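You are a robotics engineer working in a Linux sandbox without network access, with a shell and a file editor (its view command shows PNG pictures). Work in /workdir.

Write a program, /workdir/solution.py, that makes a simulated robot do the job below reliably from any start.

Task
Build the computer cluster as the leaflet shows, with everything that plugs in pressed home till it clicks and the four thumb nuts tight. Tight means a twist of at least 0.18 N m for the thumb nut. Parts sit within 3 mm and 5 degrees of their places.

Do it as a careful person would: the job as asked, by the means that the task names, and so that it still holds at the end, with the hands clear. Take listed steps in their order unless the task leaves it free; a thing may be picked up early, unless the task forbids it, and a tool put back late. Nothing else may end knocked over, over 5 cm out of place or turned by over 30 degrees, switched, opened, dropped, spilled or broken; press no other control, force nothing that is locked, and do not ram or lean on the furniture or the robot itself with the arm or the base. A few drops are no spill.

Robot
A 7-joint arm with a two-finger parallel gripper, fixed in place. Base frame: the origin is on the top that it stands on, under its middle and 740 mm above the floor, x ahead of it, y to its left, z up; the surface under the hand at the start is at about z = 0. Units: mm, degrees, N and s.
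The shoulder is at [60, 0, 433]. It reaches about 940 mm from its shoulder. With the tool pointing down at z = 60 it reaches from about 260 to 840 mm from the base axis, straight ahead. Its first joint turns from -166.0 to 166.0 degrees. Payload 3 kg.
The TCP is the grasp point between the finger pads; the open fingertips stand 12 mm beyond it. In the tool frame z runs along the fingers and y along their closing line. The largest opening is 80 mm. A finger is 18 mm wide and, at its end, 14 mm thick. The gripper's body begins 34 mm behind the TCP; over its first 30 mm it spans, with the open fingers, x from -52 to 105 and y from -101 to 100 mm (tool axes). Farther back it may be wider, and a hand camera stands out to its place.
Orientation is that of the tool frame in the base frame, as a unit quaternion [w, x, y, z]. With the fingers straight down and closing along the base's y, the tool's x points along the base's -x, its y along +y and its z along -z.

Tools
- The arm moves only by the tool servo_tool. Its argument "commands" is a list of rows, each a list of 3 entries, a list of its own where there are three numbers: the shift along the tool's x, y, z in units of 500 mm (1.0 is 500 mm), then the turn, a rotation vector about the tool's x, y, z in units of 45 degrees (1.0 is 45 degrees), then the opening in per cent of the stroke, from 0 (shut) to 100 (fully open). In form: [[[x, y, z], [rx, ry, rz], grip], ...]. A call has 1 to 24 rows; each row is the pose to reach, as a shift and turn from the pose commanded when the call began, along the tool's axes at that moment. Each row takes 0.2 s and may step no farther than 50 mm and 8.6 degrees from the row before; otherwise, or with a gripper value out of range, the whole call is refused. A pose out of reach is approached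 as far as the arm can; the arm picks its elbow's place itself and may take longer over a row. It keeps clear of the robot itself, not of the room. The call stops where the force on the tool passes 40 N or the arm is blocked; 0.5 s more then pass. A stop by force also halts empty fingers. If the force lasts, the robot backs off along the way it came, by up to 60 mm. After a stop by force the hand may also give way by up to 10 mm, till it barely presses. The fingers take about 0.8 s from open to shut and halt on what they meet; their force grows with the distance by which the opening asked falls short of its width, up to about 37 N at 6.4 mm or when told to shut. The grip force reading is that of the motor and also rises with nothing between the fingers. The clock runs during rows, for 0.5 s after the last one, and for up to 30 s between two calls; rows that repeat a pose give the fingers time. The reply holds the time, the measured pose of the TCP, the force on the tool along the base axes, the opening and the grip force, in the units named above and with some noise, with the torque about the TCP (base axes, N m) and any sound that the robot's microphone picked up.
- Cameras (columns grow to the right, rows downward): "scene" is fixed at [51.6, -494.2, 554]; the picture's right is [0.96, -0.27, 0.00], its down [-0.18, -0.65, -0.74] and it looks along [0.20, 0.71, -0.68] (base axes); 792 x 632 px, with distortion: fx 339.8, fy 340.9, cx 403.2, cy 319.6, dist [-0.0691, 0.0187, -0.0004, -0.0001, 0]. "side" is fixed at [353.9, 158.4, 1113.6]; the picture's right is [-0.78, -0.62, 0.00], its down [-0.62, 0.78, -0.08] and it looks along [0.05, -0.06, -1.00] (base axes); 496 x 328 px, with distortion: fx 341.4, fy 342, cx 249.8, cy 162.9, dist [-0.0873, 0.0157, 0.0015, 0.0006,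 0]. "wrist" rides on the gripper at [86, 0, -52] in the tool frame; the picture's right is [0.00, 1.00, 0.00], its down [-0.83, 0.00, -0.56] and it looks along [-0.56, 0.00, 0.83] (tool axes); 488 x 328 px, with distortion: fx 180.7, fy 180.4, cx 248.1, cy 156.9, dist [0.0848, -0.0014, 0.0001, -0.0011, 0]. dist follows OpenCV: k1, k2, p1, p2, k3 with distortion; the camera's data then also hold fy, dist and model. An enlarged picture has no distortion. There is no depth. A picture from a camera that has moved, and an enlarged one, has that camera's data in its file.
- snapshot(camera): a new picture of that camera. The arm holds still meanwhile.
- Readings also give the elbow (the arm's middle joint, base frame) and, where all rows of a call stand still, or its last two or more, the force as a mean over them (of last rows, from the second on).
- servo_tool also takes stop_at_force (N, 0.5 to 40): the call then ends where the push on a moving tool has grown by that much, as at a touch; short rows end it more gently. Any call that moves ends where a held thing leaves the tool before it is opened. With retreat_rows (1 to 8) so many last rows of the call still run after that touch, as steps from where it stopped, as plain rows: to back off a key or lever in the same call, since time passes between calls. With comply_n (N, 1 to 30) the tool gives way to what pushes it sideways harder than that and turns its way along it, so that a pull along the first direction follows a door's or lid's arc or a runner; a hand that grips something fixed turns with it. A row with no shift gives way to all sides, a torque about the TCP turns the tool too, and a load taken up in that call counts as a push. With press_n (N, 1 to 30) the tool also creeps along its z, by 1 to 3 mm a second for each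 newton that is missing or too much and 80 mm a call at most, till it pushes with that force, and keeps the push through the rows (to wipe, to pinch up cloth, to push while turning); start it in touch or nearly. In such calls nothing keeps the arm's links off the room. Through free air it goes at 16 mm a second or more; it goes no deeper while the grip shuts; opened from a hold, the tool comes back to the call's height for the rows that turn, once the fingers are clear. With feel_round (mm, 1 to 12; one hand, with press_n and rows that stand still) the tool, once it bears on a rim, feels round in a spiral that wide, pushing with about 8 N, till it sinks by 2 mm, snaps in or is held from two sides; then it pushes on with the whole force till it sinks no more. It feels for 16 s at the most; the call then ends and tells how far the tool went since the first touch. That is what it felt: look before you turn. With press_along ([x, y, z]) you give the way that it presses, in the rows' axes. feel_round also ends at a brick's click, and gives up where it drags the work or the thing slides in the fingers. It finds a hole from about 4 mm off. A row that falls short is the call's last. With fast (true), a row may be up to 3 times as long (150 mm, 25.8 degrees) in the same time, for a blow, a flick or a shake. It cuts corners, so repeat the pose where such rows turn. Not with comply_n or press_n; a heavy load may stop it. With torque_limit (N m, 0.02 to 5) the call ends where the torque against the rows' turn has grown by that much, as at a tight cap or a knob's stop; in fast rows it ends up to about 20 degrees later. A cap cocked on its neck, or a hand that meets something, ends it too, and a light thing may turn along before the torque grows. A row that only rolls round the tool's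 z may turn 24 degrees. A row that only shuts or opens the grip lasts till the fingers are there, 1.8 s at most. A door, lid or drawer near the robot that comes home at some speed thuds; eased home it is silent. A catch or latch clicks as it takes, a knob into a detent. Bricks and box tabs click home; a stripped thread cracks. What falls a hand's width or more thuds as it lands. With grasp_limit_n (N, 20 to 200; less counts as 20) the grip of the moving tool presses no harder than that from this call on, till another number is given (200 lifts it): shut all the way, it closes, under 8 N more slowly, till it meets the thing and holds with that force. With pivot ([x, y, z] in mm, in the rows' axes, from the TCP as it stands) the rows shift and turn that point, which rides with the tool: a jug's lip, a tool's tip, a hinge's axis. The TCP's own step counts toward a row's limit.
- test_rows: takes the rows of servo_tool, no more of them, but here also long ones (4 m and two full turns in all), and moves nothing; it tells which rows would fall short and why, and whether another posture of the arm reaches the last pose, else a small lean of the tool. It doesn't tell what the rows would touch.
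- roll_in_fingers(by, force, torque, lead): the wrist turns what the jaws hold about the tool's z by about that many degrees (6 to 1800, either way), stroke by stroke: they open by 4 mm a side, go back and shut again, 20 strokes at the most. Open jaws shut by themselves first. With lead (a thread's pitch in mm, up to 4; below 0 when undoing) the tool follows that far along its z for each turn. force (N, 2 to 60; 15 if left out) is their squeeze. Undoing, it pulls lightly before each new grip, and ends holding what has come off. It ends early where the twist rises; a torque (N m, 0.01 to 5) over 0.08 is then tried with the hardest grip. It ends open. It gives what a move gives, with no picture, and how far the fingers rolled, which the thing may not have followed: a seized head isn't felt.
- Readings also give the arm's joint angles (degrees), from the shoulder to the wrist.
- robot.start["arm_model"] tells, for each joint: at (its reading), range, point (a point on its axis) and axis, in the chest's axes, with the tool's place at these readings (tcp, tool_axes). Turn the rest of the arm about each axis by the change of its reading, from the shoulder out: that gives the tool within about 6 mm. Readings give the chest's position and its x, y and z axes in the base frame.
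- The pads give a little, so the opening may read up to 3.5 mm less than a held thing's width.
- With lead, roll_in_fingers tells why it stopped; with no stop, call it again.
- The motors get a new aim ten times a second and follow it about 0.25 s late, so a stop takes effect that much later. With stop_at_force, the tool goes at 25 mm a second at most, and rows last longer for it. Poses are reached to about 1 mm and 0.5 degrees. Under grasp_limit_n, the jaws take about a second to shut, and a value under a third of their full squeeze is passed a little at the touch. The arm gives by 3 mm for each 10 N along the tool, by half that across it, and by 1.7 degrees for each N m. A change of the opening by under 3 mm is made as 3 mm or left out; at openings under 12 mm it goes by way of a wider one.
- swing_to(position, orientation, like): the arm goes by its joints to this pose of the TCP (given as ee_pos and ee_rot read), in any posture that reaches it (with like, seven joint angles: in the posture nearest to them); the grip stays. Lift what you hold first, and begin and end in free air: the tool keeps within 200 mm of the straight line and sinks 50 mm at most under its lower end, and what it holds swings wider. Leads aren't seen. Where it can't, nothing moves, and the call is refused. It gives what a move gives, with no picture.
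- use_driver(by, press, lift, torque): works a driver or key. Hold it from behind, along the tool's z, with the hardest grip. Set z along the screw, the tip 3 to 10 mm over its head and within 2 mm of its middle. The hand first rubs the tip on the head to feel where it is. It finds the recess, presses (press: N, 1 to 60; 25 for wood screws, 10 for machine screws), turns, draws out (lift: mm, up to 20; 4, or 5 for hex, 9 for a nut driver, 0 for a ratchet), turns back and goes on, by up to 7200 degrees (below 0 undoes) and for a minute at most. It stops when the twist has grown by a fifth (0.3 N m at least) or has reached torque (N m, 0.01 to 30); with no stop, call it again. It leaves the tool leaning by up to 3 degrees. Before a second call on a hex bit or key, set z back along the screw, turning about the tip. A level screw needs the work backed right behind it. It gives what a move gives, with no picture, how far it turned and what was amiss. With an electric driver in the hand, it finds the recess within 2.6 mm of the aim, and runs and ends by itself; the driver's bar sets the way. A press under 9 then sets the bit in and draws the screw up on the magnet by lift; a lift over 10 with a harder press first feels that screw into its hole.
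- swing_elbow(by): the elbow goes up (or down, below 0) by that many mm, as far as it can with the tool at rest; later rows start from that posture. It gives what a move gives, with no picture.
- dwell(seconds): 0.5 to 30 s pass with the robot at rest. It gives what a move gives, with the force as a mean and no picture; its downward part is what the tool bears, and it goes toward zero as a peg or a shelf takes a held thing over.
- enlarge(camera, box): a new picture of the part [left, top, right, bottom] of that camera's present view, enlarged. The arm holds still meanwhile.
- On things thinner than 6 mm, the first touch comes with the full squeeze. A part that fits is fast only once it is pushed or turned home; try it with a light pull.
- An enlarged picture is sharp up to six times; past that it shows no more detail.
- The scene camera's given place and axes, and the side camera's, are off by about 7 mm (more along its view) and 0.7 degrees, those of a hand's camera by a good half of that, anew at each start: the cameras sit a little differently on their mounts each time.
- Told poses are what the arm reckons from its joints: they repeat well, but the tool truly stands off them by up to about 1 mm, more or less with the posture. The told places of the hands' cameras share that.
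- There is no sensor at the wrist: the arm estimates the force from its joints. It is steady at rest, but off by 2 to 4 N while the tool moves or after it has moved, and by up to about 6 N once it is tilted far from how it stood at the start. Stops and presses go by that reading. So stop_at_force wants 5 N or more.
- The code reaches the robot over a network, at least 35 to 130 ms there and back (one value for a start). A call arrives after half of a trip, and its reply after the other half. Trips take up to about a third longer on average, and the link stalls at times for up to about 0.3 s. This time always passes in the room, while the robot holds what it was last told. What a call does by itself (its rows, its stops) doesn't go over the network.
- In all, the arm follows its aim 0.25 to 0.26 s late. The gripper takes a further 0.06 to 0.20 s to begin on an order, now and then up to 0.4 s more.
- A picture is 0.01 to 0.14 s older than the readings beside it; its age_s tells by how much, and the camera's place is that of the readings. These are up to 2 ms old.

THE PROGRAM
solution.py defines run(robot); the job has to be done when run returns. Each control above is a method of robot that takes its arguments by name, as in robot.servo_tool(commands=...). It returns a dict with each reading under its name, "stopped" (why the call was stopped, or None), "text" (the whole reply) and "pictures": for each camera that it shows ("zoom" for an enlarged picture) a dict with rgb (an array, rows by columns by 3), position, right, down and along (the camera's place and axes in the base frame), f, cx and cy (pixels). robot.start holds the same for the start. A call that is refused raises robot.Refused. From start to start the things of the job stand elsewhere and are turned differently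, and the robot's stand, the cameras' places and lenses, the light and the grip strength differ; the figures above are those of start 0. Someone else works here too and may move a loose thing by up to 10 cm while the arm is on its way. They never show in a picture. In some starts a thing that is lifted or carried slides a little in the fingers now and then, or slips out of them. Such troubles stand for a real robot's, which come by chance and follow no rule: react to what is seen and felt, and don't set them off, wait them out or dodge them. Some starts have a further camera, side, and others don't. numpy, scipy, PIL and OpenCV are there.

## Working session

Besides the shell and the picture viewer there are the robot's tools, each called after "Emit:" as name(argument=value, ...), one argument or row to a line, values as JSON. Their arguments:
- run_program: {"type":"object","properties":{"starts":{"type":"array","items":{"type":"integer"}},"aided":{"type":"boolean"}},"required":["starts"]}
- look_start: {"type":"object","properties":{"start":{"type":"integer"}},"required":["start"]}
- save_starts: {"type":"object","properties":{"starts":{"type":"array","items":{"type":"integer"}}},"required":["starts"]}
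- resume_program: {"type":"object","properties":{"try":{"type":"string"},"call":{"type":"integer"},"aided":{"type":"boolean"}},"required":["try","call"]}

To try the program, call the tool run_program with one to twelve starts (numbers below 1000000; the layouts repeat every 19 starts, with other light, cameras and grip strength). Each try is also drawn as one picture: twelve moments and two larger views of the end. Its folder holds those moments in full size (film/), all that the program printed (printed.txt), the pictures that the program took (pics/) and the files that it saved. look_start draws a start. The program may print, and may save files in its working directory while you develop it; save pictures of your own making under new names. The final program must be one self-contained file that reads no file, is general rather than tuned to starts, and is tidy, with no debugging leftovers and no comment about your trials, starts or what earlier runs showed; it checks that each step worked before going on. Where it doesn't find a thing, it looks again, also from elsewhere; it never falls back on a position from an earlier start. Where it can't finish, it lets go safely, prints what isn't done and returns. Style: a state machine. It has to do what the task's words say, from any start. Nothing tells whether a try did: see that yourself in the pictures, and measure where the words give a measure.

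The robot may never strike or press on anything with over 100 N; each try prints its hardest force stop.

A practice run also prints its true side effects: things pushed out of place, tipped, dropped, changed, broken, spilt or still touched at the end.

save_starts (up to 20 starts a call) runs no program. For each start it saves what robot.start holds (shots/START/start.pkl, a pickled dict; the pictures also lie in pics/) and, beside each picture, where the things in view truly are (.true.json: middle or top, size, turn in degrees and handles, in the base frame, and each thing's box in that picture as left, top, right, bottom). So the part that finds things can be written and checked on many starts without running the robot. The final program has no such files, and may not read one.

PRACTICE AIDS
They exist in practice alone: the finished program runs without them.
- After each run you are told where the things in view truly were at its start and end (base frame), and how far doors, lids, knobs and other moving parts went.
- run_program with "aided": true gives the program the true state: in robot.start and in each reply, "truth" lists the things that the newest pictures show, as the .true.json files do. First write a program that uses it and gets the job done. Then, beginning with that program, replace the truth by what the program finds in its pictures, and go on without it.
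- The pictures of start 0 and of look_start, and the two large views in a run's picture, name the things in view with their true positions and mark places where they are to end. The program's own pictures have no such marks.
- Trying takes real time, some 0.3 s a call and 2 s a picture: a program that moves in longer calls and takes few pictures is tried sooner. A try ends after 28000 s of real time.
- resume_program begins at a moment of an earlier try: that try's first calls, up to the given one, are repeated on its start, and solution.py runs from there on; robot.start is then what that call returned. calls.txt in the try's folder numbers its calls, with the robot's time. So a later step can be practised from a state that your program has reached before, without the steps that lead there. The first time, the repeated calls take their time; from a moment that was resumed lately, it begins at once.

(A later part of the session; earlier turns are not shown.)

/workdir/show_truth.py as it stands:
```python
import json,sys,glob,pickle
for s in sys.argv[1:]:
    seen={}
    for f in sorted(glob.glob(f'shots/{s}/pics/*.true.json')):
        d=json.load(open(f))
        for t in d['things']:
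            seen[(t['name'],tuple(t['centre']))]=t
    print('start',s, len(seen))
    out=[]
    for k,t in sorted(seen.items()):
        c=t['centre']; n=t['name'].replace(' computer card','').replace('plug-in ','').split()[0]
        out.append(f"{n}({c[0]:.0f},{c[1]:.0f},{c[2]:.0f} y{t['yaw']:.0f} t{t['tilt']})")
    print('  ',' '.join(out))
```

```bash
cd /workdir/dev; cat p4_body.py p5_room.py
```

```text
# ----------------------------------------------------------------------------- the robot's body

class Hull:
    """A convex piece of the hand."""

    def __init__(self, corners):
        self.corners = np.array(corners, float)
        planes = np.unique(ConvexHull(self.corners).equations.round(4), axis=0)
        self.normals, self.offsets = planes[:, :3].T, planes[:, 3]

    def distance(self, points):
        return (self.normals.T @ points.reshape(-1, 3).T + self.offsets[:, None]).max(0).reshape(points.shape[:-1])

    def hides(self, points, eye, margin):
        start = points @ self.normals + self.offsets - margin
        fall = start - (eye @ self.normals + self.offsets - margin)
        cross = start / np.where(np.abs(fall) < 1e-6, 1e-6, fall)
        return np.where(fall > 0, cross, 0).max(-1).clip(0) < np.where(fall > 0, 1, cross).min(-1).clip(None, 1)


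def prism(outline, half_width):
    """A piece of the hand from its outline in the tool's x and z."""
    return Hull([(x, y, z) for x, z in outline for y in (-half_width, half_width)])


FINGERTIP, PALM, STROKE = 12.0, -34.0, 80.0
HOME = np.array([0, -20, 0, 135, 0, 65, 0.0])
HAND_BODY = [prism([(-18, -33), (18, -33), (-25, -44), (25, -44), (-33, -104), (33, -104)], 103),
             prism([(-54, -44), (-20, -44), (-54, -104), (-20, -104)], 19),
             prism([(72, -59), (94, -46), (113, -70), (92, -85)], 17),
             prism([(20, -68), (20, -90), (90, -62), (90, -85)], 17)]


class Hand:
    """The hand in the tool's frame, at one opening."""

    def __init__(self, opening):
        outline = [(9, 0, FINGERTIP), (9, 13.5, FINGERTIP), (9, 13.5, -5.5), (10.5, 0, PALM), (10.5, 25, -23), (10.5, 25, PALM)]
        self.fingers = [Hull([(end * x, side * (opening / 2 + y), z) for x, y, z in outline for end in (-1, 1)])
                        for side in (-1, 1)]
        self.pieces = self.fingers + HAND_BODY
        self.corners = np.vstack([piece.corners for piece in self.pieces])

    def distance(self, points):
        return np.min([piece.distance(points) for piece in self.pieces], axis=0)

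    def hides(self, points, eye, margin=0.8):
        return np.any([piece.hides(points, eye, margin) for piece in self.fingers + HAND_BODY[:1]], axis=0)


@lru_cache(maxsize=None)
def hand_at(opening):
    return Hand(opening)


class Chain:
    """The arm's kinematics. Its methods take many postures at once."""

    # link, joint whose point it is measured from with the arm stretched, offset, radius
    BALLS = [(0, 1, (-15, 0, -300), 100), (0, 1, (0, 0, -190), 72), (0, 1, (0, 0, -100), 82), (0, 1, (0, 0, 0), 110),
             (2, 3, (0, -45, 0), 66), (2, 3, (0, 45, 0), 66), (3, 3, (-82, 0, 90), 64), (4, 4, (0, 0, -200), 60),
             (4, 4, (0, 65, -110), 55), (4, 4, (0, 70, 0), 64), (5, 4, (0, 0, 0), 57), (5, 4, (-88, 0, -10), 55),
             (6, 4, (-88, 0, 70), 50), (6, 4, (-40, 0, 80), 42)]
    TRUNK = 4

    def __init__(self, start):
        model = start["arm_model"]
        chest = pose(start["chest position"], np.array(start["chest axes"]).T)
        self.lo, self.hi = np.array(model["range"]).T
        self.points, self.axes = carry(chest, model["point"]), unit(np.array(model["axis"]) @ chest[:3, :3].T)
        back = self.links(-np.array([model["at"]]))[0]
        self.points = np.array([carry(t, point) for t, point in zip(back, self.points)])
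        self.axes = np.einsum("jab,jb->ja", back[:, :3, :3], self.axes)
        self.tip = back[-1] @ chest @ pose(model["tcp"], Rotation.from_matrix(np.array(model["tool_axes"]).T).as_matrix())
        self.shoulder = self.points[1]
        self.ball_links = [link for link, *_ in self.BALLS]
        self.ball_places = np.array([np.r_[self.points[joint] + offset, 1] for _, joint, offset, _ in self.BALLS])
        self.radii = np.array([radius for *_, radius in self.BALLS], float)
        self.trunk = self.ball_places[:self.TRUNK, :3]

    def links(self, q):
        cross = np.cross(AXES, self.axes[:, None])
        a = np.radians(q)[..., None, None]
        spin = AXES + np.sin(a) * cross + (1 - np.cos(a)) * (cross @ cross)
        links = np.zeros(q.shape + (4, 4))
        links[..., :3, :3], links[..., 3, 3] = spin, 1
        links[..., :3, 3] = self.points - np.einsum("njab,jb->nja", spin, self.points)
        for k in range(1, 7):
            links[:, k] = links[:, k - 1] @ links[:, k]
        return links

    def tool(self, q):
        return self.links(np.atleast_2d(q))[:, -1].reshape(np.shape(q)[:-1] + (4, 4)) @ self.tip

    def balls(self, q):
        return np.einsum("nkab,kb->nka", self.links(q)[:, self.ball_links], self.ball_places)[..., :3]

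    def margin(self, q):
        """Degrees left to the nearest stop."""
        return np.minimum(q - self.lo, self.hi - q).min(-1)

    def strain(self, q):
        """How awkward a posture is, and the slope of that."""
        low, high = np.exp((self.lo - q) / 10), np.exp((q - self.hi) / 10)
        aside = np.array([0, 0, 1, 0, 0.2, 0, 0]) / 150 ** 2
        return (low + high + aside * q ** 2).sum(-1), (high - low) / 10 + 2 * aside * q

    def solve(self, goals, q, steps, ease=0.0):
        """Moves postures to their goals, the shortest way as the servo does, or with ease away from the stops.

        Gives the postures and which of them got there.
        """
        for step in range(steps + 1):
            links = self.links(q)
            tool = links[:, -1] @ self.tip
            swivel = Rotation.from_matrix(goals[..., :3, :3] @ tool[:, :3, :3].transpose(0, 2, 1)).as_rotvec()
            error = np.c_[goals[..., :3, 3] - tool[:, :3, 3], 300 * swivel]
            if step == steps:
                return q, np.linalg.norm(error, axis=1) < 1.5
            axes = np.einsum("njab,jb->nja", links[..., :3, :3], self.axes)
            points = np.einsum("njab,jb->nja", links[..., :3, :3], self.points) + links[..., :3, 3]
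            slope = np.concatenate([np.cross(axes, tool[:, None, :3, 3] - points), 300 * axes], 2) * np.radians(1)
            drift = np.clip(-ease * self.strain(q)[1], -6, 6) * (step < steps - 4)
            gram = slope.transpose(0, 2, 1) @ slope + 0.01 * np.eye(6)
            rest = error - np.einsum("nj,nja->na", drift, slope)
            change = drift + (slope @ np.linalg.solve(gram, rest[..., None]))[..., 0]
            change *= np.minimum(1, 25 / np.abs(change).max(1, keepdims=True).clip(1e-9))
            q = np.clip(q + change, self.lo, self.hi)

    def legs(self, a, b):
        """Postures that split a swing into parts in which the tool stays near the straight line."""
        places = self.tool(np.linspace(a, b, 9))[:, :3, 3]
        stray = np.linalg.norm(places - np.linspace(places[0], places[-1], 9), axis=1).max()
        if stray > 150 or places[:, 2].min() < min(places[0, 2], places[-1, 2]) - 30:
            return self.legs(a, (a + b) / 2) + self.legs((a + b) / 2, b)
        return [b] if np.abs(a - b).max() > 0.05 else []

    def postures(self, goals, near):
        """Several tries at a posture for each goal: an array goals x tries x 7, and which are good."""
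        goals = np.array(goals)
        seeds = np.array([near] + [(0, 25, side * 40 * flip, 140, side * (20 + 120 * flip), 25 - 40 * flip, 0)
                                   for side in (-1, 1) for flip in (0, 1)], float)
        q = np.tile(seeds, (len(goals), 1, 1))
        q[:, 1:, 0] = heading((goals[:, :3, 3] - self.shoulder).T)[:, None] - 0.6 * seeds[1:, 2]
        goals, q = np.repeat(goals, len(seeds), 0), q.reshape(-1, 7)
        for _ in range(3):
            own = self.tool(q)[:, :3, :3].transpose(0, 2, 1) @ goals[:, :3, :3]
            roll = np.degrees(np.arctan2(own[:, 1, 0] - own[:, 0, 1], own[:, 0, 0] + own[:, 1, 1]))
            middle = (self.lo[6] + self.hi[6]) / 2
            q[:, 6] = np.clip((q[:, 6] + roll - middle + 180) % 360 - 180 + middle, self.lo[6], self.hi[6])
            q, there = self.solve(goals, q, 10, ease=200)
        return q.reshape(-1, len(seeds), 7), (there & (self.margin(q) > 3)).reshape(-1, len(seeds))


# ----------------------------------------------------------------------------- room to move

FAR = 30.0
TABLE, WALL = (1250.0, 750.0), 230.0  # the leaflet stands in the table's middle, this far from the wall
DOWN = pose(axes=np.diag([-1.0, 1.0, -1.0]))


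def pointing(place, yaw, tilt=0.0):
    """A pose of the tool, fingers down, whose camera looks towards yaw; tilt raises its gaze."""
    return moved(turn(EZ, yaw) @ DOWN @ turn(EY, -tilt), place)


class Room:
    """The things round the robot, and the room that they leave it."""

    def __init__(self, chain):
        self.chain, self.things = chain, [Thing("stand", UPRIGHT)]

    def of(self, *kinds):
        return [thing for thing in self.things if thing.kind in kinds]

    def but(self, *skipped):
        return [thing for thing in self.things if thing not in skipped]

    @property
    def table(self):
        """The table's frame: from the middle of the leaflet's lower edge, y towards the wall."""
        at = self.of("leaflet")[0].at
        return flat(*at[:2, 3], 0, heading(at[:, 0]))

    def on_table(self, points):
        return carry(inverse(self.table), points) if self.of("leaflet") else 0 * points

    def wall_gap(self, points):
        return WALL - self.on_table(points)[..., 1]

    def places(self, step, margin=0):
        """Places all over the part of the table that the arm can reach."""
        places = lattice(np.arange(-50, 1000, step), np.arange(-900, 900, step), [0.0])
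        x, y, _ = self.on_table(places).T
        reach = np.linalg.norm((places - self.chain.shoulder)[:, :2], axis=1)
        inside = np.minimum(TABLE[0] / 2 - np.abs(x), TABLE[1] / 2 - np.abs(y - WALL + TABLE[1] / 2))
        return places[(inside > margin) & (reach < 900) & (reach > 90)]

    def hand_gaps(self, tools, opening, things):
        """How near the hand comes in each pose to each thing that is not far; None stands for the wall and the robot."""
        hand, backs = hand_at(round(opening, 1)), inverse(tools)
        corners = carry(tools, hand.corners)
        trunk = hand.distance(carry(backs, self.chain.trunk)) - self.chain.radii[:Chain.TRUNK]
        gaps = {None: np.minimum(self.wall_gap(corners).min(1), trunk.min(1)).clip(None, FAR)}
        lo, hi = corners.min(1) - FAR, corners.max(1) + FAR
        for thing in things:
            box = carry(thing.at, thing.model.corners)
            rows = ((box.max(0) > lo) & (box.min(0) < hi)).all(1)
            if rows.any():
                points = carry(thing.at, thing.model.shell)
                points = points[((points > lo[rows].min(0)) & (points < hi[rows].max(0))).all(1)]
                gaps[thing] = np.full(len(tools), FAR)
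                gaps[thing][rows] = np.minimum(hand.distance(carry(backs[rows], points)).min(1, initial=FAR),
                                               thing.distance(corners[rows]).min(1))
        return gaps

    def load_gaps(self, model, poses, things):
        """The same for a thing in the hand."""
        points = carry(poses, model.shell[::1 + len(model.shell) // 400])
        lo, hi = points.min(1) - FAR, points.max(1) + FAR
        gaps = {None: self.wall_gap(points).min(1).clip(None, FAR)}
        for thing in things:
            box = carry(thing.at, thing.model.corners)
            rows = ((box.max(0) > lo) & (box.min(0) < hi)).all(1)
            if rows.any():
                gaps[thing] = np.full(len(poses), FAR)
                gaps[thing][rows] = thing.distance(points[rows]).min(1).clip(None, FAR)
        return gaps

    def arm_gap(self, q):
        """How near the arm's links come to anything, in each posture."""
        balls, radii = self.chain.balls(q)[:, Chain.TRUNK:], self.chain.radii[Chain.TRUNK:]
        gap = np.minimum(balls[..., 2], self.wall_gap(balls))
        for thing in self.of("stand", "leaflet", "base"):
            gap = np.minimum(gap, thing.distance(balls))
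        trunk = np.linalg.norm(balls[:, 3:, None] - self.chain.trunk, axis=-1) - self.chain.radii[:Chain.TRUNK]
        gap[:, 3:] = np.minimum(gap[:, 3:], trunk.min(-1))
        return (gap - radii).min(1)

    def air(self, tools, opening, load):
        """The room all round the hand and its load (a thing and the tool's pose in its frame), in each pose."""
        things = self.but(load and load[0])
        gaps = [*self.hand_gaps(tools, opening, things).values(), lowest(tools, hand_at(round(opening, 1)).corners)]
        if load:
            model, poses = load[0].model, tools @ inverse(load[1])
            gaps += [*self.load_gaps(model, poses, things).values(), lowest(poses, model.corners)]
        return np.min(gaps, axis=0)

    def swing_is_free(self, a, b, opening, load):
        """Whether the arm can go straight by its joints from one posture to another."""
        q = np.linspace(a, b, 9)
        corners = carry(self.chain.tool(q), hand_at(STROKE).corners)
        length = np.linalg.norm(np.diff(corners, axis=0), axis=2).max(1).sum()
        q = np.linspace(a, b, 3 + int(length / 25))
        air = np.minimum(self.air(self.chain.tool(q), opening, load), self.arm_gap(q) + 10)
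        way = np.linspace(0, length, len(q))
        return (air >= np.minimum(np.minimum(air[0] + 0.1 * way, air[-1] + 0.1 * way[::-1]) - 4, 25)).all()

    def refuge(self, q, height):
        """A posture like this one, but well up in the air."""
        tool = self.chain.tool(q)
        out = (tool[:3, 3] - self.chain.shoulder) * [1, 1, 0]
        place = self.chain.shoulder * [1, 1, 0] + unit(out) * np.clip(np.linalg.norm(out), 380, 500) + height * EZ
        return self.chain.solve(pose(place, tool[:3, :3])[None], q[None], 15)[0][0]

    def route(self, a, b, opening, load):
        """The postures by way of which the arm gets from a to b, or None."""
        detours = [[]]
        for height in (240, 380):
            up, over = self.refuge(a, height), self.refuge(b, height)
            detours += [[up], [over], [up, over]]
        for start, end in itertools.product((up, np.r_[up[0], HOME[1:]]), (over, np.r_[over[0], HOME[1:]])):
            detours += [[up, start, end, over]]
        for detour in detours:
            stops = [a, *detour, b]
            if all(self.swing_is_free(p, q, opening, load) for p, q in zip(stops, stops[1:])):
                return [stop for p, q in zip(stops, stops[1:]) for stop in self.chain.legs(p, q)]
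        return None

    def follow(self, paths, near):
        """For each path of the tool the best posture at its start from which the arm follows it, and its cost."""
        paths = np.array(paths)
        q, good = self.chain.postures(paths[:, -1], near)
        shape, q, good = good.shape, q.reshape(-1, 7), good.ravel()
        strain = self.chain.strain(q)[0]
        for k in range(paths.shape[1] - 1, -1, -1):
            q, there = self.chain.solve(np.repeat(paths[:, k], shape[1], 0), q, 4)
            good &= there & (self.chain.margin(q) > 3) & (self.arm_gap(q) > 5)
        cost = np.where(good, strain + self.chain.strain(q)[0] + np.abs(q - near).max(1) / 200, np.inf).reshape(shape)
        return q.reshape(*shape, 7)[np.arange(len(paths)), cost.argmin(1)], cost.min(1)

    def hidden(self, points, eye):
        """Which points the leaflet, the stand or the robot's trunk hide from an eye."""
        sight = unit(eye - points)[:, None]
        way = self.chain.trunk - points[:, None]
        behind = (np.linalg.norm(np.cross(way, sight), axis=-1) < self.chain.radii[:Chain.TRUNK]) & ((way * sight).sum(-1) > 0)
        behind = behind.any(1)
        for thing in self.of("stand", "leaflet"):
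            back = inverse(thing.at)
            behind |= thing.model.hides(carry(back, points), carry(back, eye))
        return behind
```

```bash
cd /workdir/dev; cat p6_arm.py p7_eyes.py x_survey.py x_log.py devlib.py build.py
```

```text
# ----------------------------------------------------------------------------- the robot's controls

class Fault(Exception):
    """A step did not work."""


class Arm:
    """Sends the robot its orders and keeps its last readings."""

    def __init__(self, robot):
        self.robot, self.chain, self.grip = robot, Chain(robot.start), 100.0
        self.read(robot.start)
        self.lens = robot.start["pictures"]["wrist"]
        self.mount = np.eye(4)
        self.seat = inverse(self.tool) @ View(self.lens, self.mount, self.tool, self.opening).told
        self.still = True

    def read(self, reply):
        w, x, y, z = reply["ee_rot"]
        self.tool = pose(reply["ee_pos"], Rotation.from_quat([x, y, z, w]).as_matrix())
        self.q, self.opening = np.array(reply["joint angles"]), reply["grip_width"]
        self.reply, self.still = reply, False
        return reply

    def rows(self, twists, **how):
        commands = [[(v[:3] / 500).tolist(), (v[3:] / 45).tolist(), self.grip] for v in np.array(twists, float)]
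        return self.read(self.robot.servo_tool(commands=commands, **how))

    def step(self, way, pace=40.0, rest=0, **how):
        """Moves straight by a twist in the tool's frame, pace mm to a row, and rests for some rows."""
        count = np.ceil(max(np.linalg.norm(way[:3]) / pace, np.linalg.norm(way[3:]) / min(8, pace / 2), 1))
        count = int(min(count, 24 - rest))
        return self.rows([way * min(k / count, 1) for k in range(1, count + rest + 1)], **how)

    def glide(self, goal, pace=40.0, rest=0, **how):
        return self.step(twist(inverse(self.tool) @ goal), pace, rest, **how)

    def wait(self, rows=1, **how):
        return self.rows(np.zeros((rows, 6)), **how)

    def set_jaws(self, opening, **how):
        self.grip = float(np.clip(100 * opening / STROKE, 0, 100))
        self.wait(2, **how)

    def swing(self, goal, q):
        x, y, z, w = Rotation.from_matrix(goal[:3, :3]).as_quat()
        return self.read(self.robot.swing_to(position=goal[:3, 3].tolist(), orientation=[w, x, y, z], like=q.tolist()))

    def pixel(self, points, tool):
        """Where points show in the camera's plain picture."""
        c = carry(inverse(tool @ self.seat @ self.mount), points)
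        ray = c[..., :2] / np.maximum(c[..., 2:], 1)
        bulge = 1 + self.lens["dist"][0] * (ray * ray).sum(-1, keepdims=True)
        return ray * bulge * self.lens["f"] + [self.lens["cx"], self.lens["cy"]]

    def picture(self, pixel, zoom):
        """An enlarged picture round a pixel of the plain one."""
        if not self.still:
            self.wait()
        size = np.array(self.lens["rgb"].shape[1::-1])
        half = size / np.clip(zoom, 1.05, 6) / 2
        middle = np.clip(pixel, half, size - half)
        box = np.r_[middle - half, middle + half].round().astype(int).tolist()
        reply = self.robot.enlarge(camera="wrist", box=box)
        self.still = True
        return View(reply["pictures"]["zoom"], self.mount, self.tool, self.opening)

    def picture_of(self, points):
        """The closest picture that holds all these points."""
        pixels, size = self.pixel(points, self.tool), self.lens["rgb"].shape[1::-1]
        lo, hi = np.clip(pixels.min(0), 0, size), np.clip(pixels.max(0), 0, size)
        return self.picture((lo + hi) / 2, (size / (hi - lo + 6)).min())


# ----------------------------------------------------------------------------- going and looking

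LEANS = [np.eye(4)] + [turn(carry(turn(EZ, azimuth), EX), lean) for lean in (20, 40) for azimuth in range(0, 360, 60)]


class Worker(Arm):
    """The arm in its room: it gets about and looks at things."""

    def __init__(self, robot):
        super().__init__(robot)
        self.room, self.load, self.white = Room(self.chain), None, None

    def travel(self, goal, q):
        stops = self.room.route(self.q, q, self.opening, self.load)
        if stops is None:
            raise Fault("no free way")
        for stop in stops[:-1]:
            self.swing(self.chain.tool(stop), stop)
        self.swing(goal, q)

    def picture(self, pixel, zoom):
        view = super().picture(pixel, zoom)
        view.prepare(self.white, self.room.hidden)
        return view

    def survey(self, station, tiles, reach):
        """Pictures of the table from high above a station, out to some reach; tiles of them fill the camera's width."""
        views, size = [], np.array(self.lens["rgb"].shape[1::-1])
        out = (station - self.chain.shoulder) * [1, 1, 0]
        eye = self.chain.shoulder * [1, 1, 0] + unit(out) * np.clip(np.linalg.norm(out), 330, 520) + 530 * EZ
        tools = [pointing(0 * EZ, heading(out) + roll) for roll in (-95, 0, 95)]
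        tools = np.array([moved(tool, eye - (tool @ self.seat)[:3, 3]) for tool in tools])
        tools = tools[np.argsort(np.linalg.norm(tools[:, :3, 0] - self.tool[:3, 0], axis=1))]
        places = self.room.places(25)
        places = places[~self.room.hidden(places, eye) & (np.linalg.norm((places - eye)[:, :2], axis=1) < reach)]
        pixels = np.array([self.pixel(places, tool) for tool in tools])
        aside = np.abs(pixels / size - [0.5, 0.4]).max(-1)
        for tool, row in zip(tools, aside):
            row += hand_at(STROKE).hides(carry(inverse(tool), places), self.seat[:3, 3], 4)
        covered = aside.min(0) > 0.5
        for k, tool in enumerate(tools):
            (q,), (cost,) = self.room.follow([[tool]], self.q)
            if cost == np.inf:
                continue
            self.travel(tool, q)
            for tile in lattice(*(spread(0, end, end / tiles) for end in size)):
                seen = (np.abs(pixels[k] - tile) <= size / tiles / 2).all(1) & (aside[k] < 1)
                if (seen & ~covered & (aside.argmin(0) == k)).sum() > 2:
                    views.append(self.picture(tile, 0.94 * tiles))
                    covered |= seen
        return views

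    def look_round(self, points, height, count):
        """Pictures of some points from several sides, the TCP about height away from them."""
        middle, views = points.mean(0), []
        tools = np.array([moved(lean @ pointing(height * EZ, yaw), middle) for lean in LEANS for yaw in range(0, 360, 45)])
        tools = tools[self.room.air(tools, self.opening, self.load) > 15]
        eyes = (tools @ self.seat)[:, :3, 3]
        cost = np.array([6 * self.room.hidden(points, eye).mean() for eye in eyes]) + 3 * (1 + tools[:, 2, 2])
        for _ in range(count):
            q, effort = self.room.follow(tools[:, None], self.q)
            best = np.argmin(cost + effort)
            if cost[best] + effort[best] == np.inf:
                raise Fault("no place to look from")
            self.travel(tools[best], q[best])
            views.append(self.picture_of(points))
            cost += np.array([max(0, 36 - angle(eye - middle, eyes[best] - middle)) / 6 for eye in eyes])
        return views

    def calibrate(self, board):
        """Finds how the camera sits on its mount, from pictures of the board."""
        model, corners = board.model, carry(board.at, board.model.corners)
        views = self.look_round(corners, 250, 4) + self.look_round(corners, 150, 4)
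        for reach in (10.0, 3.0, 1.5):
            marks, fits = model.corners * [0.6, 0.6, 1], []
            for view in views:
                at = polish(model, board.at, [view], (reach / 2,) * 3 + (0.01, 0.01, reach / 5), 0.4 * reach) if reach > 5 else board.at
                at, support = fit(model, at, [view], (30, 30, 30, 1, 1, 30), min(reach, 4))
                fits.append((view.project(carry(at, marks)), support / view.scale(board.middle)))

            def errors(x):
                at, rows = board.at @ untwist(x[6:]), []
                for view, (pixels, weight) in zip(views, fits):
                    view.aim(untwist(x[:6]))
                    rows += list(weight * (view.project(carry(at, marks)) - pixels).ravel())
                return np.r_[rows, x[:6] / [20, 20, 20, 2, 2, 2], 0.5 * carry(at, model.corners[::2])[:, 2]]

            x = least_squares(errors, np.r_[twist(self.mount), np.zeros(6)], loss="soft_l1", f_scale=0.2).x
            miss = np.median(np.abs(errors(x)))
            self.mount, board.at = untwist(x[:6]), board.at @ untwist(x[6:])
            log('calib', reach, x[:6], miss, [round(w * v.scale(board.middle), 2) for v, (_, w) in zip(views, fits)])
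        return views

    def find(self, wanted, views, rests=1, places=None):
        """Adds to the room the things of some kinds that these pictures show."""
        for view in views:
            view.discount(self.room.things)
        found = hunt(wanted, rests, places or self.room.places, views, self.room.things)
        self.room.things += found
        return found


import resource
def table_white(views):
    px=np.vstack([v.rgb[::8,::8].reshape(-1,3) for v in views]).astype(float); b=px.sum(1); lo,hi=np.percentile(b,[55,85])
    return np.median(px[(b>=lo)&(b<=hi)],0)
def run(robot):
    w=Worker(Timed(robot)); t0=time.time()
    def tick(n): log('--',n,round(time.time()-t0),round(time.process_time()),w.reply['time'],resource.getrusage(0).ru_maxrss//1000)
    w.glide(moved(w.tool,[0,0,100]))
    views=w.survey(np.array([400,100,0]),2,2000); w.white=table_white(views); log('white',w.white,len(views)); dump('coarse',views)
    for v in views: v.prepare(w.white,w.room.hidden)
    w.find({'leaflet':1},views); tick('leaflet')
    views=[v for x in (300,0,-300) for v in w.survey(carry(w.room.table,[x,-170,0]),5,640)]
    w.white=table_white(views); log('white',w.white,len(views)); tick('fine')
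    for v in views: v.prepare(w.white,w.room.hidden)
    dump('fine',views,mount=w.mount,white=w.white,things=[(t.kind,t.at) for t in w.room.things])
    board,=w.find({'board':1},views); first=board.at
    dump('calib',w.calibrate(board),first=first); tick('calib')
    for v in views: v.aim(w.mount)
    dump('fine',views,mount=w.mount,white=w.white,things=[(t.kind,t.at) for t in w.room.things])
    for wanted in [{k:1} for k in ('deck','base','card tray','power tray',*CARD_COLOURS)]+[{'nut':4},{'fuse':1},{'drive':4,'power':1},{'spacer':4}]:
        w.find(wanted,views,2 if 'spacer' in wanted else 1)
    tick('found')
    dump('fine',views,mount=w.mount,white=w.white,things=[(t.kind,t.at) for t in w.room.things])
    del views; todo=w.room.things[3:]; k=0
    while todo:
        t=min(todo,key=lambda t:np.linalg.norm(t.middle-w.tool[:3,3])); todo.remove(t); k+=1
        big=t.kind in FURNITURE
        try: V=w.look_round(carry(t.at,t.model.corners) if big else t.middle+lattice([-1,1],[-1,1],[0])*(t.model.radius+12),230 if big else 125,2)
        except Fault as e: log('fault',t.kind,e); continue
        dump(f'close{k:02d}',V,kind=t.kind,at=t.at)
    tick('close'); log(w.robot.spent)
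import pickle, time
np.set_printoptions(precision=2, suppress=True, linewidth=200)
LOG = open('log.txt', 'w')
def log(*a):
    print(*a, file=LOG, flush=True)
def dump(name, views, **more):
    keys = ('rgb','f','centre','size','told','tool','opening','camera','eye','axes','white')
    pickle.dump([{k: x for k, x in v.__dict__.items() if k in keys} for v in views], open(name + '.pkl', 'wb'))
    if more: pickle.dump(more, open(name + '_more.pkl', 'wb'))
class Timed:
    def __init__(self, robot):
        self.robot, self.start, self.Refused, self.spent, self.calls = robot, robot.start, robot.Refused, {}, 0
    def __getattr__(self, name):
        def call(**k):
            t = time.time(); r = getattr(self.robot, name)(**k); n, s = self.spent.get(name, (0, 0))
            self.spent[name] = (n + 1, round(s + time.time() - t, 1)); self.calls += 1
            return r
        return call
import os; os.environ["OPENBLAS_NUM_THREADS"]="1"
import glob,pickle,os,sys
HERE=os.path.dirname(os.path.abspath(__file__))
def log(*a): print(*a)
for f in sorted(glob.glob(HERE+'/p[0-9]_*.py')): exec(compile(open(f).read(),f,'exec'))
from sheet import sheet
np.set_printoptions(precision=2,suppress=True,linewidth=160)
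def draw(view,items,s=2,gain=1):
    im=cv2.resize(np.clip(view.rgb[...,::-1]*float(gain),0,255).astype('u1'),None,fx=s,fy=s,interpolation=cv2.INTER_CUBIC)
    for model,at in items:
        p,t,seen,_=model.edges_from(carry(inverse(at),view.eye)); h=model.step*.3
        a=(view.project(carry(at,(p-t*h)[seen]))+.5)*s-.5; b=(view.project(carry(at,(p+t*h)[seen]))+.5)*s-.5
        for u,v in zip(a,b):
            if abs(u).max()<5000 and abs(v).max()<5000: cv2.line(im,tuple((u*16).astype(int)),tuple((v*16).astype(int)),(255,0,255),1,cv2.LINE_AA,4)
    return im
def load_views(path):
    out=[]
    for d in pickle.load(open(path,'rb')):
        v=View.__new__(View); v.__dict__.update({k:x for k,x in d.items() if k in('rgb','f','centre','size','told','tool','opening','camera','eye','axes')}); v.hand=hand_at(round(d.get('opening',80),1)); v.known=[]; v.prepare(d.get('white'),lambda p,e: np.zeros(len(p),bool)); out.append(v)
    return out
def ortho(v,at,xr,yr,s):
    x,y=np.meshgrid(np.arange(*xr,1/s),np.arange(yr[1],yr[0],-1/s)); P=carry(at,np.stack([x,y,0*x],-1)); px=v.project(P)
    return sample(v.rgb[...,::-1].copy(),px),v.inside(px)&((P-v.eye)@v.axes[:,2]>10)
def gridlines(im,xr,yr,s,step):
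    for a in range(int(np.ceil(xr[0]/step))*step,int(xr[1]),step): X=int((a-xr[0])*s); cv2.line(im,(X,0),(X,im.shape[0]),(255,160,0),1); cv2.putText(im,str(a),(X+1,11),0,.4,(0,0,255),1)
    for a in range(int(np.ceil(yr[0]/step))*step,int(yr[1]),step): Y=int((yr[1]-a)*s); cv2.line(im,(0,Y),(im.shape[1],Y),(255,160,0),1); cv2.putText(im,str(a),(1,Y-1),0,.4,(0,0,255),1)
    return im
import json,time
def run_dir(s): return sorted(d for d in glob.glob(f'/workdir/runs/0*_start{s}') if os.path.exists(d+'/fine.pkl'))[-1]
def chain_for(s): return Chain(pickle.load(open(f'/workdir/shots/{s%19}/start.pkl','rb')))
def truth(s):
    seen={}
    for f in sorted(glob.glob(f'/workdir/shots/{s%19}/pics/*.true.json')):
        for t in json.load(open(f))['things']: seen[(t['name'],tuple(t['centre']))]=t
    K={'carrier':'board','fan':'deck'}
    for t in seen.values(): n=t['name'].replace(' computer card','').replace('plug-in ','').split()[0]; t['kind']=K.get(n,n)
    return list(seen.values())
import glob,sys,os
os.chdir(os.path.dirname(os.path.abspath(__file__)))
src=''.join(open(f).read() for f in sorted(glob.glob('p[0-9]_*.py')))
for extra in sys.argv[1:]: src+='\n\n'+open(extra).read()
open('../solution.py','w').write(src.rstrip()+'\n')
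compile(src,'solution.py','exec'); print(len(src.splitlines()),'lines')
```

```bash
cd /workdir; for s in 4 9 10 11 12 14 15; do echo "== $s"; grep -v "^calib 10\|^calib 3\|^white\|^{" runs/010_start$s/log.txt | sed 's/np.float64//g'; done; cat dev/t_all.py
```

```text
== 4
hunt [('leaflet', [655.0, 383.0, 93.0], 0.48), ('leaflet', [614.0, 167.0, 93.0], 0.21)]
-- leaflet 25 3 14.8 142
-- fine 136 5 55.8 169
hunt [('board', [247.0, 660.0, 5.0], 0.51), ('board', [252.0, 584.0, 6.0], 0.22)]
calib 1.5 [-4.03  0.6  -0.63 -0.17 -0.01  0.07] 0.07552136327755335 [(0.81), (0.84), (0.82), (0.84), (0.82), (0.82), (0.82), (0.85)]
-- calib 187 12 92.1 339
hunt [('deck', [236.0, 84.0, 12.0], 0.61), ('deck', [402.0, 638.0, 12.0], 0.32)]
hunt [('base', [283.0, 350.0, 45.0], 0.55), ('base', [385.0, 65.0, 45.0], 0.31)]
hunt [('card tray', [402.0, 626.0, 8.0], 0.77)]
hunt [('power tray', [399.0, 67.0, 9.0], 0.69)]
hunt [('red', [367.0, 764.0, 9.0], 0.74)]
hunt [('yellow', [489.0, 677.0, 15.0], 0.65)]
hunt [('blue', [482.0, 507.0, 12.0], 0.72)]
hunt [('purple', [529.0, 674.0, 10.0], 0.58)]
hunt [('nut', [438.0, 271.0, 9.0], 0.86), ('nut', [409.0, 336.0, 9.0], 0.85), ('nut', [483.0, 161.0, 9.0], 0.8), ('nut', [269.0, -95.0, 8.0], 0.76)]
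hunt [('fuse', [351.0, -130.0, 5.0], 0.74)]
hunt [('drive', [439.0, 417.0, 7.0], 0.77), ('drive', [171.0, 352.0, 5.0], 0.7), ('power', [561.0, 67.0, 9.0], 0.68), ('drive', [281.0, 606.0, 16.0], 0.66), ('drive', [474.0, 580.0, 12.0], 0.64)]
hunt [('spacer', [294.0, -169.0, 35.0], 0.82), ('spacer', [482.0, 122.0, 30.0], 0.82), ('spacer', [492.0, 208.0, 31.0], 0.76), ('spacer', [416.0, 160.0, 35.0], 0.7), ('spacer', [274.0, 654.0, 9.0], 0.44)]
-- found 357 60 92.1 410
-- close 535 72 261.4 410
== 9
hunt [('leaflet', [651.0, 52.0, 93.0], 0.48), ('leaflet', [174.0, 408.0, 93.0], 0.16)]
-- leaflet 23 3 12.2 144
-- fine 118 4 50.6 172
hunt [('board', [221.0, 364.0, 6.0], 0.49)]
calib 1.5 [-0.93 -2.75 -2.92  0.07 -0.19  0.18] 0.13119079913200243 [(0.86), (0.87), (0.84), (0.81), (0.84), (0.84), (0.84), (0.84)]
-- calib 173 13 84.2 354
hunt [('deck', [169.0, -252.0, 11.0], 0.5), ('deck', [202.0, -169.0, 11.0], 0.26)]
hunt [('base', [283.0, 53.0, 45.0], 0.49), ('base', [408.0, 347.0, 45.0], 0.26)]
hunt [('card tray', [404.0, 326.0, 8.0], 0.73), ('card tray', [396.0, -215.0, 6.0], 0.28)]
hunt [('power tray', [399.0, -232.0, 9.0], 0.61), ('power tray', [458.0, -169.0, 8.0], 0.24)]
hunt [('red', [523.0, 309.0, 13.0], 0.64)]
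hunt [('yellow', [505.0, 456.0, 12.0], 0.66)]
hunt [('blue', [438.0, 140.0, 10.0], 0.74)]
hunt [('purple', [413.0, 461.0, 6.0], 0.64)]
hunt [('nut', [542.0, -204.0, 7.0], 0.69), ('nut', [469.0, -90.0, 8.0], 0.63), ('nut', [406.0, -46.0, 8.0], 0.62), ('nut', [477.0, -3.0, 8.0], 0.61)]
hunt [('fuse', [286.0, -407.0, 3.0], 0.58)]
hunt [('drive', [432.0, 85.0, 8.0], 0.62), ('power', [573.0, -308.0, 11.0], 0.6), ('drive', [387.0, 200.0, 5.0], 0.6), ('drive', [285.0, 243.0, 5.0], 0.59), ('drive', [155.0, 375.0, 9.0], 0.55), ('drive', [366.0, 392.0, 20.0], 0.33)]
hunt [('spacer', [298.0, -304.0, 27.0], 0.59), ('spacer', [440.0, -234.0, 32.0], 0.55), ('spacer', [383.0, -159.0, 34.0], 0.52), ('spacer', [349.0, -434.0, 30.0], 0.5), ('spacer', [297.0, -321.0, 15.0], 0.45)]
-- found 372 69 84.2 420
-- close 545 80 237.3 420
== 10
hunt [('leaflet', [640.0, 16.0, 93.0], 0.48), ('leaflet', [255.0, 220.0, 93.0], 0.2)]
-- leaflet 24 3 13.6 144
-- fine 119 4 50.1 172
hunt [('board', [158.0, 362.0, 5.0], 0.66)]
calib 1.5 [ 1.21  0.59 -2.8   0.1  -0.4  -0.06] 0.06944475306030823 [(0.89), (0.86), (0.85), (0.86), (0.86), (0.84), (0.81), (0.82)]
-- calib 169 11 78.8 342
hunt [('deck', [133.0, -234.0, 12.0], 0.58), ('deck', [418.0, 331.0, 12.0], 0.3)]
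hunt [('base', [282.0, 49.0, 44.0], 0.56), ('base', [387.0, -235.0, 45.0], 0.22)]
hunt [('card tray', [418.0, 310.0, 5.0], 0.75)]
hunt [('power tray', [397.0, -234.0, 8.0], 0.72)]
hunt [('red', [390.0, 76.0, 6.0], 0.75)]
hunt [('yellow', [450.0, 197.0, 14.0], 0.7)]
hunt [('blue', [442.0, 150.0, 7.0], 0.7)]
hunt [('purple', [459.0, 42.0, 6.0], 0.74)]
hunt [('nut', [403.0, -242.0, 12.0], 0.88), ('nut', [480.0, -90.0, 7.0], 0.82), ('nut', [564.0, -323.0, 7.0], 0.82), ('nut', [624.0, -255.0, 7.0], 0.81)]
hunt [('fuse', [284.0, -380.0, 5.0], 0.77)]
hunt [('power', [408.0, -45.0, 11.0], 0.7), ('drive', [618.0, 371.0, 4.0], 0.67), ('drive', [170.0, 259.0, 4.0], 0.66), ('drive', [364.0, 491.0, 2.0], 0.6), ('drive', [299.0, 346.0, 3.0], 0.59), ('drive', [218.0, 307.0, 5.0], 0.34)]
hunt [('spacer', [275.0, -324.0, 32.0], 0.83), ('spacer', [465.0, -432.0, 30.0], 0.79), ('spacer', [285.0, -261.0, 31.0], 0.78), ('spacer', [311.0, -130.0, 29.0], 0.75)]
-- found 340 60 78.8 456
fault nut no free way
fault base no free way
-- close 521 71 230.9 456
== 11
hunt [('leaflet', [643.0, 264.0, 93.0], 0.5), ('leaflet', [341.0, 362.0, 93.0], 0.21)]
-- leaflet 23 3 14.4 142
-- fine 128 4 58.3 168
hunt [('board', [207.0, 525.0, 5.0], 0.46), ('board', [370.0, 699.0, 6.0], 0.14)]
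calib 1.5 [ 0.85  2.92 -2.39 -0.22 -0.2  -0.27] 0.07544570035982337 [(0.79), (0.8), (0.77), (0.72), (0.78), (0.79), (0.77), (0.79)]
-- calib 176 12 90.3 343
hunt [('deck', [229.0, -35.0, 13.0], 0.59), ('deck', [401.0, 538.0, 11.0], 0.32)]
hunt [('base', [282.0, 250.0, 45.0], 0.57), ('base', [223.0, -34.0, 45.0], 0.17)]
hunt [('card tray', [401.0, 525.0, 8.0], 0.77)]
hunt [('power tray', [398.0, -33.0, 9.0], 0.61)]
hunt [('red', [367.0, 648.0, 8.0], 0.69)]
hunt [('yellow', [419.0, 286.0, 9.0], 0.72)]
hunt [('blue', [490.0, 587.0, 11.0], 0.65)]
hunt [('purple', [334.0, 742.0, 12.0], 0.69)]
hunt [('nut', [542.0, -48.0, 9.0], 0.76), ('nut', [401.0, -88.0, 15.0], 0.74), ('nut', [406.0, -172.0, 13.0], 0.72), ('nut', [336.0, -55.0, 17.0], 0.57), ('nut', [331.0, -71.0, 13.0], 0.21)]
hunt [('fuse', [394.0, 200.0, 4.0], 0.79)]
hunt [('drive', [403.0, 741.0, 7.0], 0.7), ('power', [447.0, 174.0, 14.0], 0.65), ('drive', [223.0, 577.0, 18.0], 0.63), ('drive', [329.0, 528.0, 9.0], 0.62), ('drive', [195.0, 435.0, 13.0], 0.62), ('drive', [224.0, 452.0, 7.0], 0.32)]
hunt [('spacer', [346.0, -221.0, 37.0], 0.77), ('spacer', [448.0, 17.0, 35.0], 0.75), ('spacer', [434.0, 345.0, 31.0], 0.72), ('spacer', [184.0, 314.0, 32.0], 0.66)]
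-- found 357 64 90.3 412
-- close 531 77 252.6 412
== 12
hunt [('leaflet', [644.0, 63.0, 93.0], 0.47), ('leaflet', [233.0, 162.0, 93.0], 0.2)]
-- leaflet 24 3 12.9 144
-- fine 121 4 52.4 171
hunt [('board', [132.0, 344.0, 7.0], 0.54), ('board', [214.0, 334.0, 6.0], 0.22)]
calib 1.5 [-1.48 -0.95  1.7   0.35  0.14 -0.09] 0.07759394696083984 [(0.9), (0.84), (0.85), (0.85), (0.89), (0.88), (0.84), (0.79)]
-- calib 174 11 84.2 343
hunt [('deck', [187.0, -251.0, 11.0], 0.56), ('deck', [379.0, 353.0, 11.0], 0.33)]
hunt [('base', [283.0, 49.0, 44.0], 0.58), ('base', [404.0, -234.0, 45.0], 0.23)]
hunt [('card tray', [382.0, 343.0, 7.0], 0.76)]
hunt [('power tray', [398.0, -234.0, 8.0], 0.67)]
hunt [('red', [393.0, 123.0, 7.0], 0.73)]
hunt [('yellow', [316.0, 209.0, 8.0], 0.7)]
hunt [('blue', [282.0, 413.0, 8.0], 0.71)]
hunt [('purple', [463.0, 135.0, 9.0], 0.76)]
hunt [('nut', [622.0, -291.0, 8.0], 0.83), ('nut', [381.0, -108.0, 7.0], 0.79), ('nut', [547.0, -219.0, 7.0], 0.78), ('nut', [449.0, -248.0, 11.0], 0.78)]
hunt [('fuse', [610.0, -211.0, 2.0], 0.64)]
hunt [('drive', [458.0, 243.0, 6.0], 0.74), ('power', [540.0, -276.0, 10.0], 0.71), ('drive', [453.0, -26.0, 3.0], 0.68), ('drive', [276.0, 319.0, 4.0], 0.66), ('drive', [248.0, 231.0, 4.0], 0.65)]
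hunt [('spacer', [348.0, -389.0, 29.0], 0.76), ('spacer', [435.0, -133.0, 33.0], 0.71), ('spacer', [399.0, -22.0, 31.0], 0.68), ('spacer', [355.0, -186.0, 31.0], 0.65)]
-- found 315 49 84.2 379
-- close 511 62 251.4 379
== 14
hunt [('leaflet', [665.0, 61.0, 93.0], 0.45), ('leaflet', [572.0, 238.0, 93.0], 0.09)]
-- leaflet 23 3 12.4 142
-- fine 121 4 49.6 168
hunt [('board', [87.0, 294.0, 7.0], 0.56), ('board', [190.0, 321.0, 6.0], 0.18)]
calib 1.5 [0.15 1.29 5.68 0.29 0.09 0.27] 0.08216923895699679 [(0.88), (0.9), (0.86), (0.85), (0.86), (0.88), (0.83), (0.85)]
-- calib 169 12 78.8 338
hunt [('deck', [175.0, -261.0, 11.0], 0.53), ('deck', [404.0, 335.0, 12.0], 0.31)]
hunt [('base', [283.0, 51.0, 45.0], 0.55), ('base', [408.0, -231.0, 45.0], 0.24)]
hunt [('card tray', [404.0, 325.0, 7.0], 0.71)]
hunt [('power tray', [399.0, -233.0, 9.0], 0.58), ('power tray', [458.0, -300.0, 8.0], 0.31)]
hunt [('red', [413.0, 126.0, 7.0], 0.67)]
hunt [('yellow', [520.0, 322.0, 13.0], 0.65)]
hunt [('blue', [440.0, 3.0, 9.0], 0.76)]
hunt [('purple', [510.0, 392.0, 10.0], 0.66)]
hunt [('nut', [547.0, -305.0, 10.0], 0.77), ('nut', [387.0, -45.0, 9.0], 0.74), ('nut', [457.0, 68.0, 7.0], 0.71), ('nut', [459.0, -151.0, 11.0], 0.66)]
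hunt [('fuse', [309.0, -402.0, 5.0], 0.65)]
hunt [('power', [398.0, -127.0, 14.0], 0.73), ('drive', [366.0, 509.0, 4.0], 0.7), ('drive', [298.0, 286.0, 4.0], 0.68), ('drive', [251.0, 445.0, 4.0], 0.63), ('drive', [432.0, 202.0, 5.0], 0.61), ('drive', [369.0, 399.0, 9.0], 0.36)]
hunt [('spacer', [563.0, -236.0, 31.0], 0.85), ('spacer', [495.0, -228.0, 8.0], 0.64), ('spacer', [359.0, -294.0, 31.0], 0.58), ('spacer', [438.0, -264.0, 35.0], 0.53), ('spacer', [165.0, 291.0, 8.0], 0.44)]
-- found 357 66 78.8 400
-- close 533 78 240.8 401
== 15
hunt [('leaflet', [621.0, -203.0, 93.0], 0.51), ('leaflet', [426.0, -268.0, 0.0], 0.0)]
-- leaflet 24 3 12.6 135
-- fine 118 4 50.7 160
hunt [('board', [537.0, 318.0, 4.0], 0.52)]
calib 1.5 [-1.79  3.91 -2.9  -0.17  0.45 -0.62] 0.08225113575556989 [(0.82), (0.82), (0.82), (0.79), (0.8), (0.83), (0.8), (0.77)]
-- calib 174 13 83.3 328
hunt [('deck', [186.0, -120.0, 12.0], 0.55), ('deck', [665.0, 166.0, 11.0], 0.35)]
hunt [('base', [377.0, 48.0, 45.0], 0.56), ('base', [673.0, 168.0, 45.0], 0.24)]
hunt [('card tray', [656.0, 158.0, 8.0], 0.78)]
hunt [('power tray', [259.0, -245.0, 9.0], 0.69)]
hunt [('red', [722.0, 290.0, 9.0], 0.72)]
hunt [('yellow', [822.0, 178.0, 8.0], 0.76)]
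hunt [('blue', [621.0, 23.0, 10.0], 0.74)]
hunt [('purple', [680.0, 62.0, 14.0], 0.65)]
hunt [('nut', [285.0, 119.0, 9.0], 0.88), ('nut', [79.0, -392.0, 7.0], 0.81), ('nut', [387.0, -344.0, 8.0], 0.74), ('nut', [298.0, -277.0, 12.0], 0.74)]
hunt [('fuse', [443.0, -52.0, 4.0], 0.74)]
hunt [('drive', [757.0, 214.0, 9.0], 0.68), ('drive', [822.0, 289.0, 7.0], 0.66), ('power', [454.0, -126.0, 12.0], 0.66), ('drive', [450.0, 346.0, 7.0], 0.62), ('drive', [559.0, 258.0, 8.0], 0.62), ('drive', [483.0, 267.0, 5.0], 0.3)]
hunt [('spacer', [344.0, -400.0, 30.0], 0.89), ('spacer', [399.0, -141.0, 31.0], 0.75), ('spacer', [514.0, 19.0, 31.0], 0.72), ('spacer', [79.0, -252.0, 29.0], 0.71)]
-- found 352 61 83.3 433
-- close 541 73 249.8 433
from devlib import *
import resource
COUNTS={'board':1,'leaflet':1,'deck':1,'base':1,'card tray':1,'power tray':1,'red':1,'yellow':1,'blue':1,'purple':1,'nut':4,'fuse':1,'drive':5,'spacer':4}
def mosaic(views,things,out):
    xr,yr,s=(-20,960),(-620,860),1.0; acc=None
    eye=views[0].eye
    for half in (0,1):
        im=np.zeros((1480,980,3),np.uint8)
        for v in views:
            if (v.eye[1]>0)==half:
                o,ok=ortho(v,shift(z=5),xr,yr,s); im[ok]=o[ok]; e=v.eye
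        for t in things:
            p,tn,seen,_=t.model.edges_from(carry(inverse(t.at),e)); P=carry(t.at,p[seen]); G=e+(P-e)*((5-e[2])/(P[:,2:]-e[2]))
            if t.kind!='stand':
                for g in G: cv2.circle(im,(int(g[0]-xr[0]),int(yr[1]-g[1])),0,(255,0,255),-1)
                if t.kind not in FURNITURE: cv2.putText(im,f'{t.kind[:3]}{t.score*100:.0f}',(int(G[:,0].max()-xr[0]),int(yr[1]-G[:,1].mean())),0,.4,(0,0,255),1)
        acc=im if acc is None else np.hstack([acc,im])
    cv2.imwrite(out,acc)
if __name__=='__main__':
  for s in map(int,sys.argv[1:]):
    views=load_views(run_dir(s)+'/fine.pkl'); m=pickle.load(open(run_dir(s)+'/fine_more.pkl','rb')); room=Room(chain_for(s)); line=f'{s}: '; T=truth(s); t00=time.process_time()
    for kind,n in COUNTS.items():
        for v in views:
            if kind in('board','deck'): v.prepare(m['white'],room.hidden)
            v.discount(room.things)
        t0=time.process_time()
        found=hunt((kind,'power') if kind=='drive' else (kind,),2 if kind=='spacer' else 1,room.places,views,room.things,n+2)
        room.things+=found[:n]; errs=[]
        for t in found[:n]:
            c=[np.linalg.norm(t.middle-x['centre']) for x in T if x['kind']==t.kind]
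            errs.append(f'{t.score*100:.0f}'+(f'!{min(c):.0f}' if c and min(c)>5 else ''))
        line+=f'{kind[:6]}({time.process_time()-t0:.0f}s) '+','.join(errs)+(f'/{found[n].score*100:.0f}' if len(found)>n else '')+' '
    rss=resource.getrusage(0).ru_maxrss//1000
    print(line,f'{time.process_time()-t00:.0f}s',resource.getrusage(0).ru_maxrss//1000,'MB',flush=True); mosaic(views,room.things,f'/tmp/m{s}.png')
    pickle.dump([(t.kind,t.at,t.score) for t in room.things],open(f'/tmp/things{s}.pkl','wb'))
```

```bash
cd /workdir; python3 show_truth.py 1 4; ls runs/010_start1 runs/010_start1/film; du -sh runs; df -h /workdir | tail -1; free -m
```

```text
start 1 16
   blue(382,90,8 y174 t90) carrier(126,445,6 y-168 t0) fan(248,-114,12 y-90 t0) drive(187,583,5 y146 t90) drive(405,192,5 y-146 t90) drive(450,71,5 y-37 t90) drive(592,412,5 y23 t90) fuse(372,2,3 y-136 t90) power(471,-60,10 y-172 t90) purple(468,273,8 y134 t90) red(279,297,11 y105 t80) spacer(183,184,30 y27 t0) spacer(203,-278,30 y114 t0) spacer(386,143,30 y87 t0) spacer(472,13,30 y153 t0) yellow(375,545,8 y77 t93)
start 4 16
   blue(483,507,8 y-5 t92) carrier(249,664,6 y-87 t0) fan(235,84,12 y-106 t0) drive(171,352,5 y16 t90) drive(282,606,16 y93 t83) drive(440,416,5 y-30 t90) drive(474,579,11 y-30 t106) fuse(350,-132,3 y-131 t90) power(561,66,10 y-2 t90) purple(531,674,8 y146 t99) red(367,765,8 y-159 t90) spacer(292,-174,30 y-13 t0) spacer(415,159,34 y108 t0) spacer(481,121,30 y-179 t0) spacer(492,208,30 y84 t0) yellow(489,677,15 y146 t82)
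runs/010_start1:
calib.pkl
calib_more.pkl
calls.txt
close01.pkl
close01_more.pkl
close02.pkl
close02_more.pkl
close03.pkl
close03_more.pkl
close04.pkl
close04_more.pkl
close05.pkl
close05_more.pkl
close06.pkl
close06_more.pkl
close07.pkl
close07_more.pkl
close08.pkl
close08_more.pkl
close09.pkl
close09_more.pkl
close10.pkl
close10_more.pkl
close11.pkl
close11_more.pkl
close12.pkl
close12_more.pkl
close13.pkl
close13_more.pkl
close14.pkl
close14_more.pkl
close15.pkl
close15_more.pkl
close16.pkl
close16_more.pkl
close17.pkl
close17_more.pkl
close18.pkl
close18_more.pkl
close19.pkl
close19_more.pkl
close20.pkl
close20_more.pkl
close21.pkl
close21_more.pkl
coarse.pkl
film
film.png
fine.pkl
fine_more.pkl
log.txt
pics
printed.txt
solution.py

runs/010_start1/film:
00_0s.png
01_12s.png
02_32s.png
03_44s.png
04_65s.png
05_79s.png
06_127s.png
07_142s.png
08_167s.png
09_187s.png
10_219s.png
11_235s.png
1.6G	runs
/dev/vda        252G  3.2G   78G   4% /
               total        used        free      shared  buff/cache   available
Mem:            3984         359        3298          13         556        3625
Swap:              0           0           0
```

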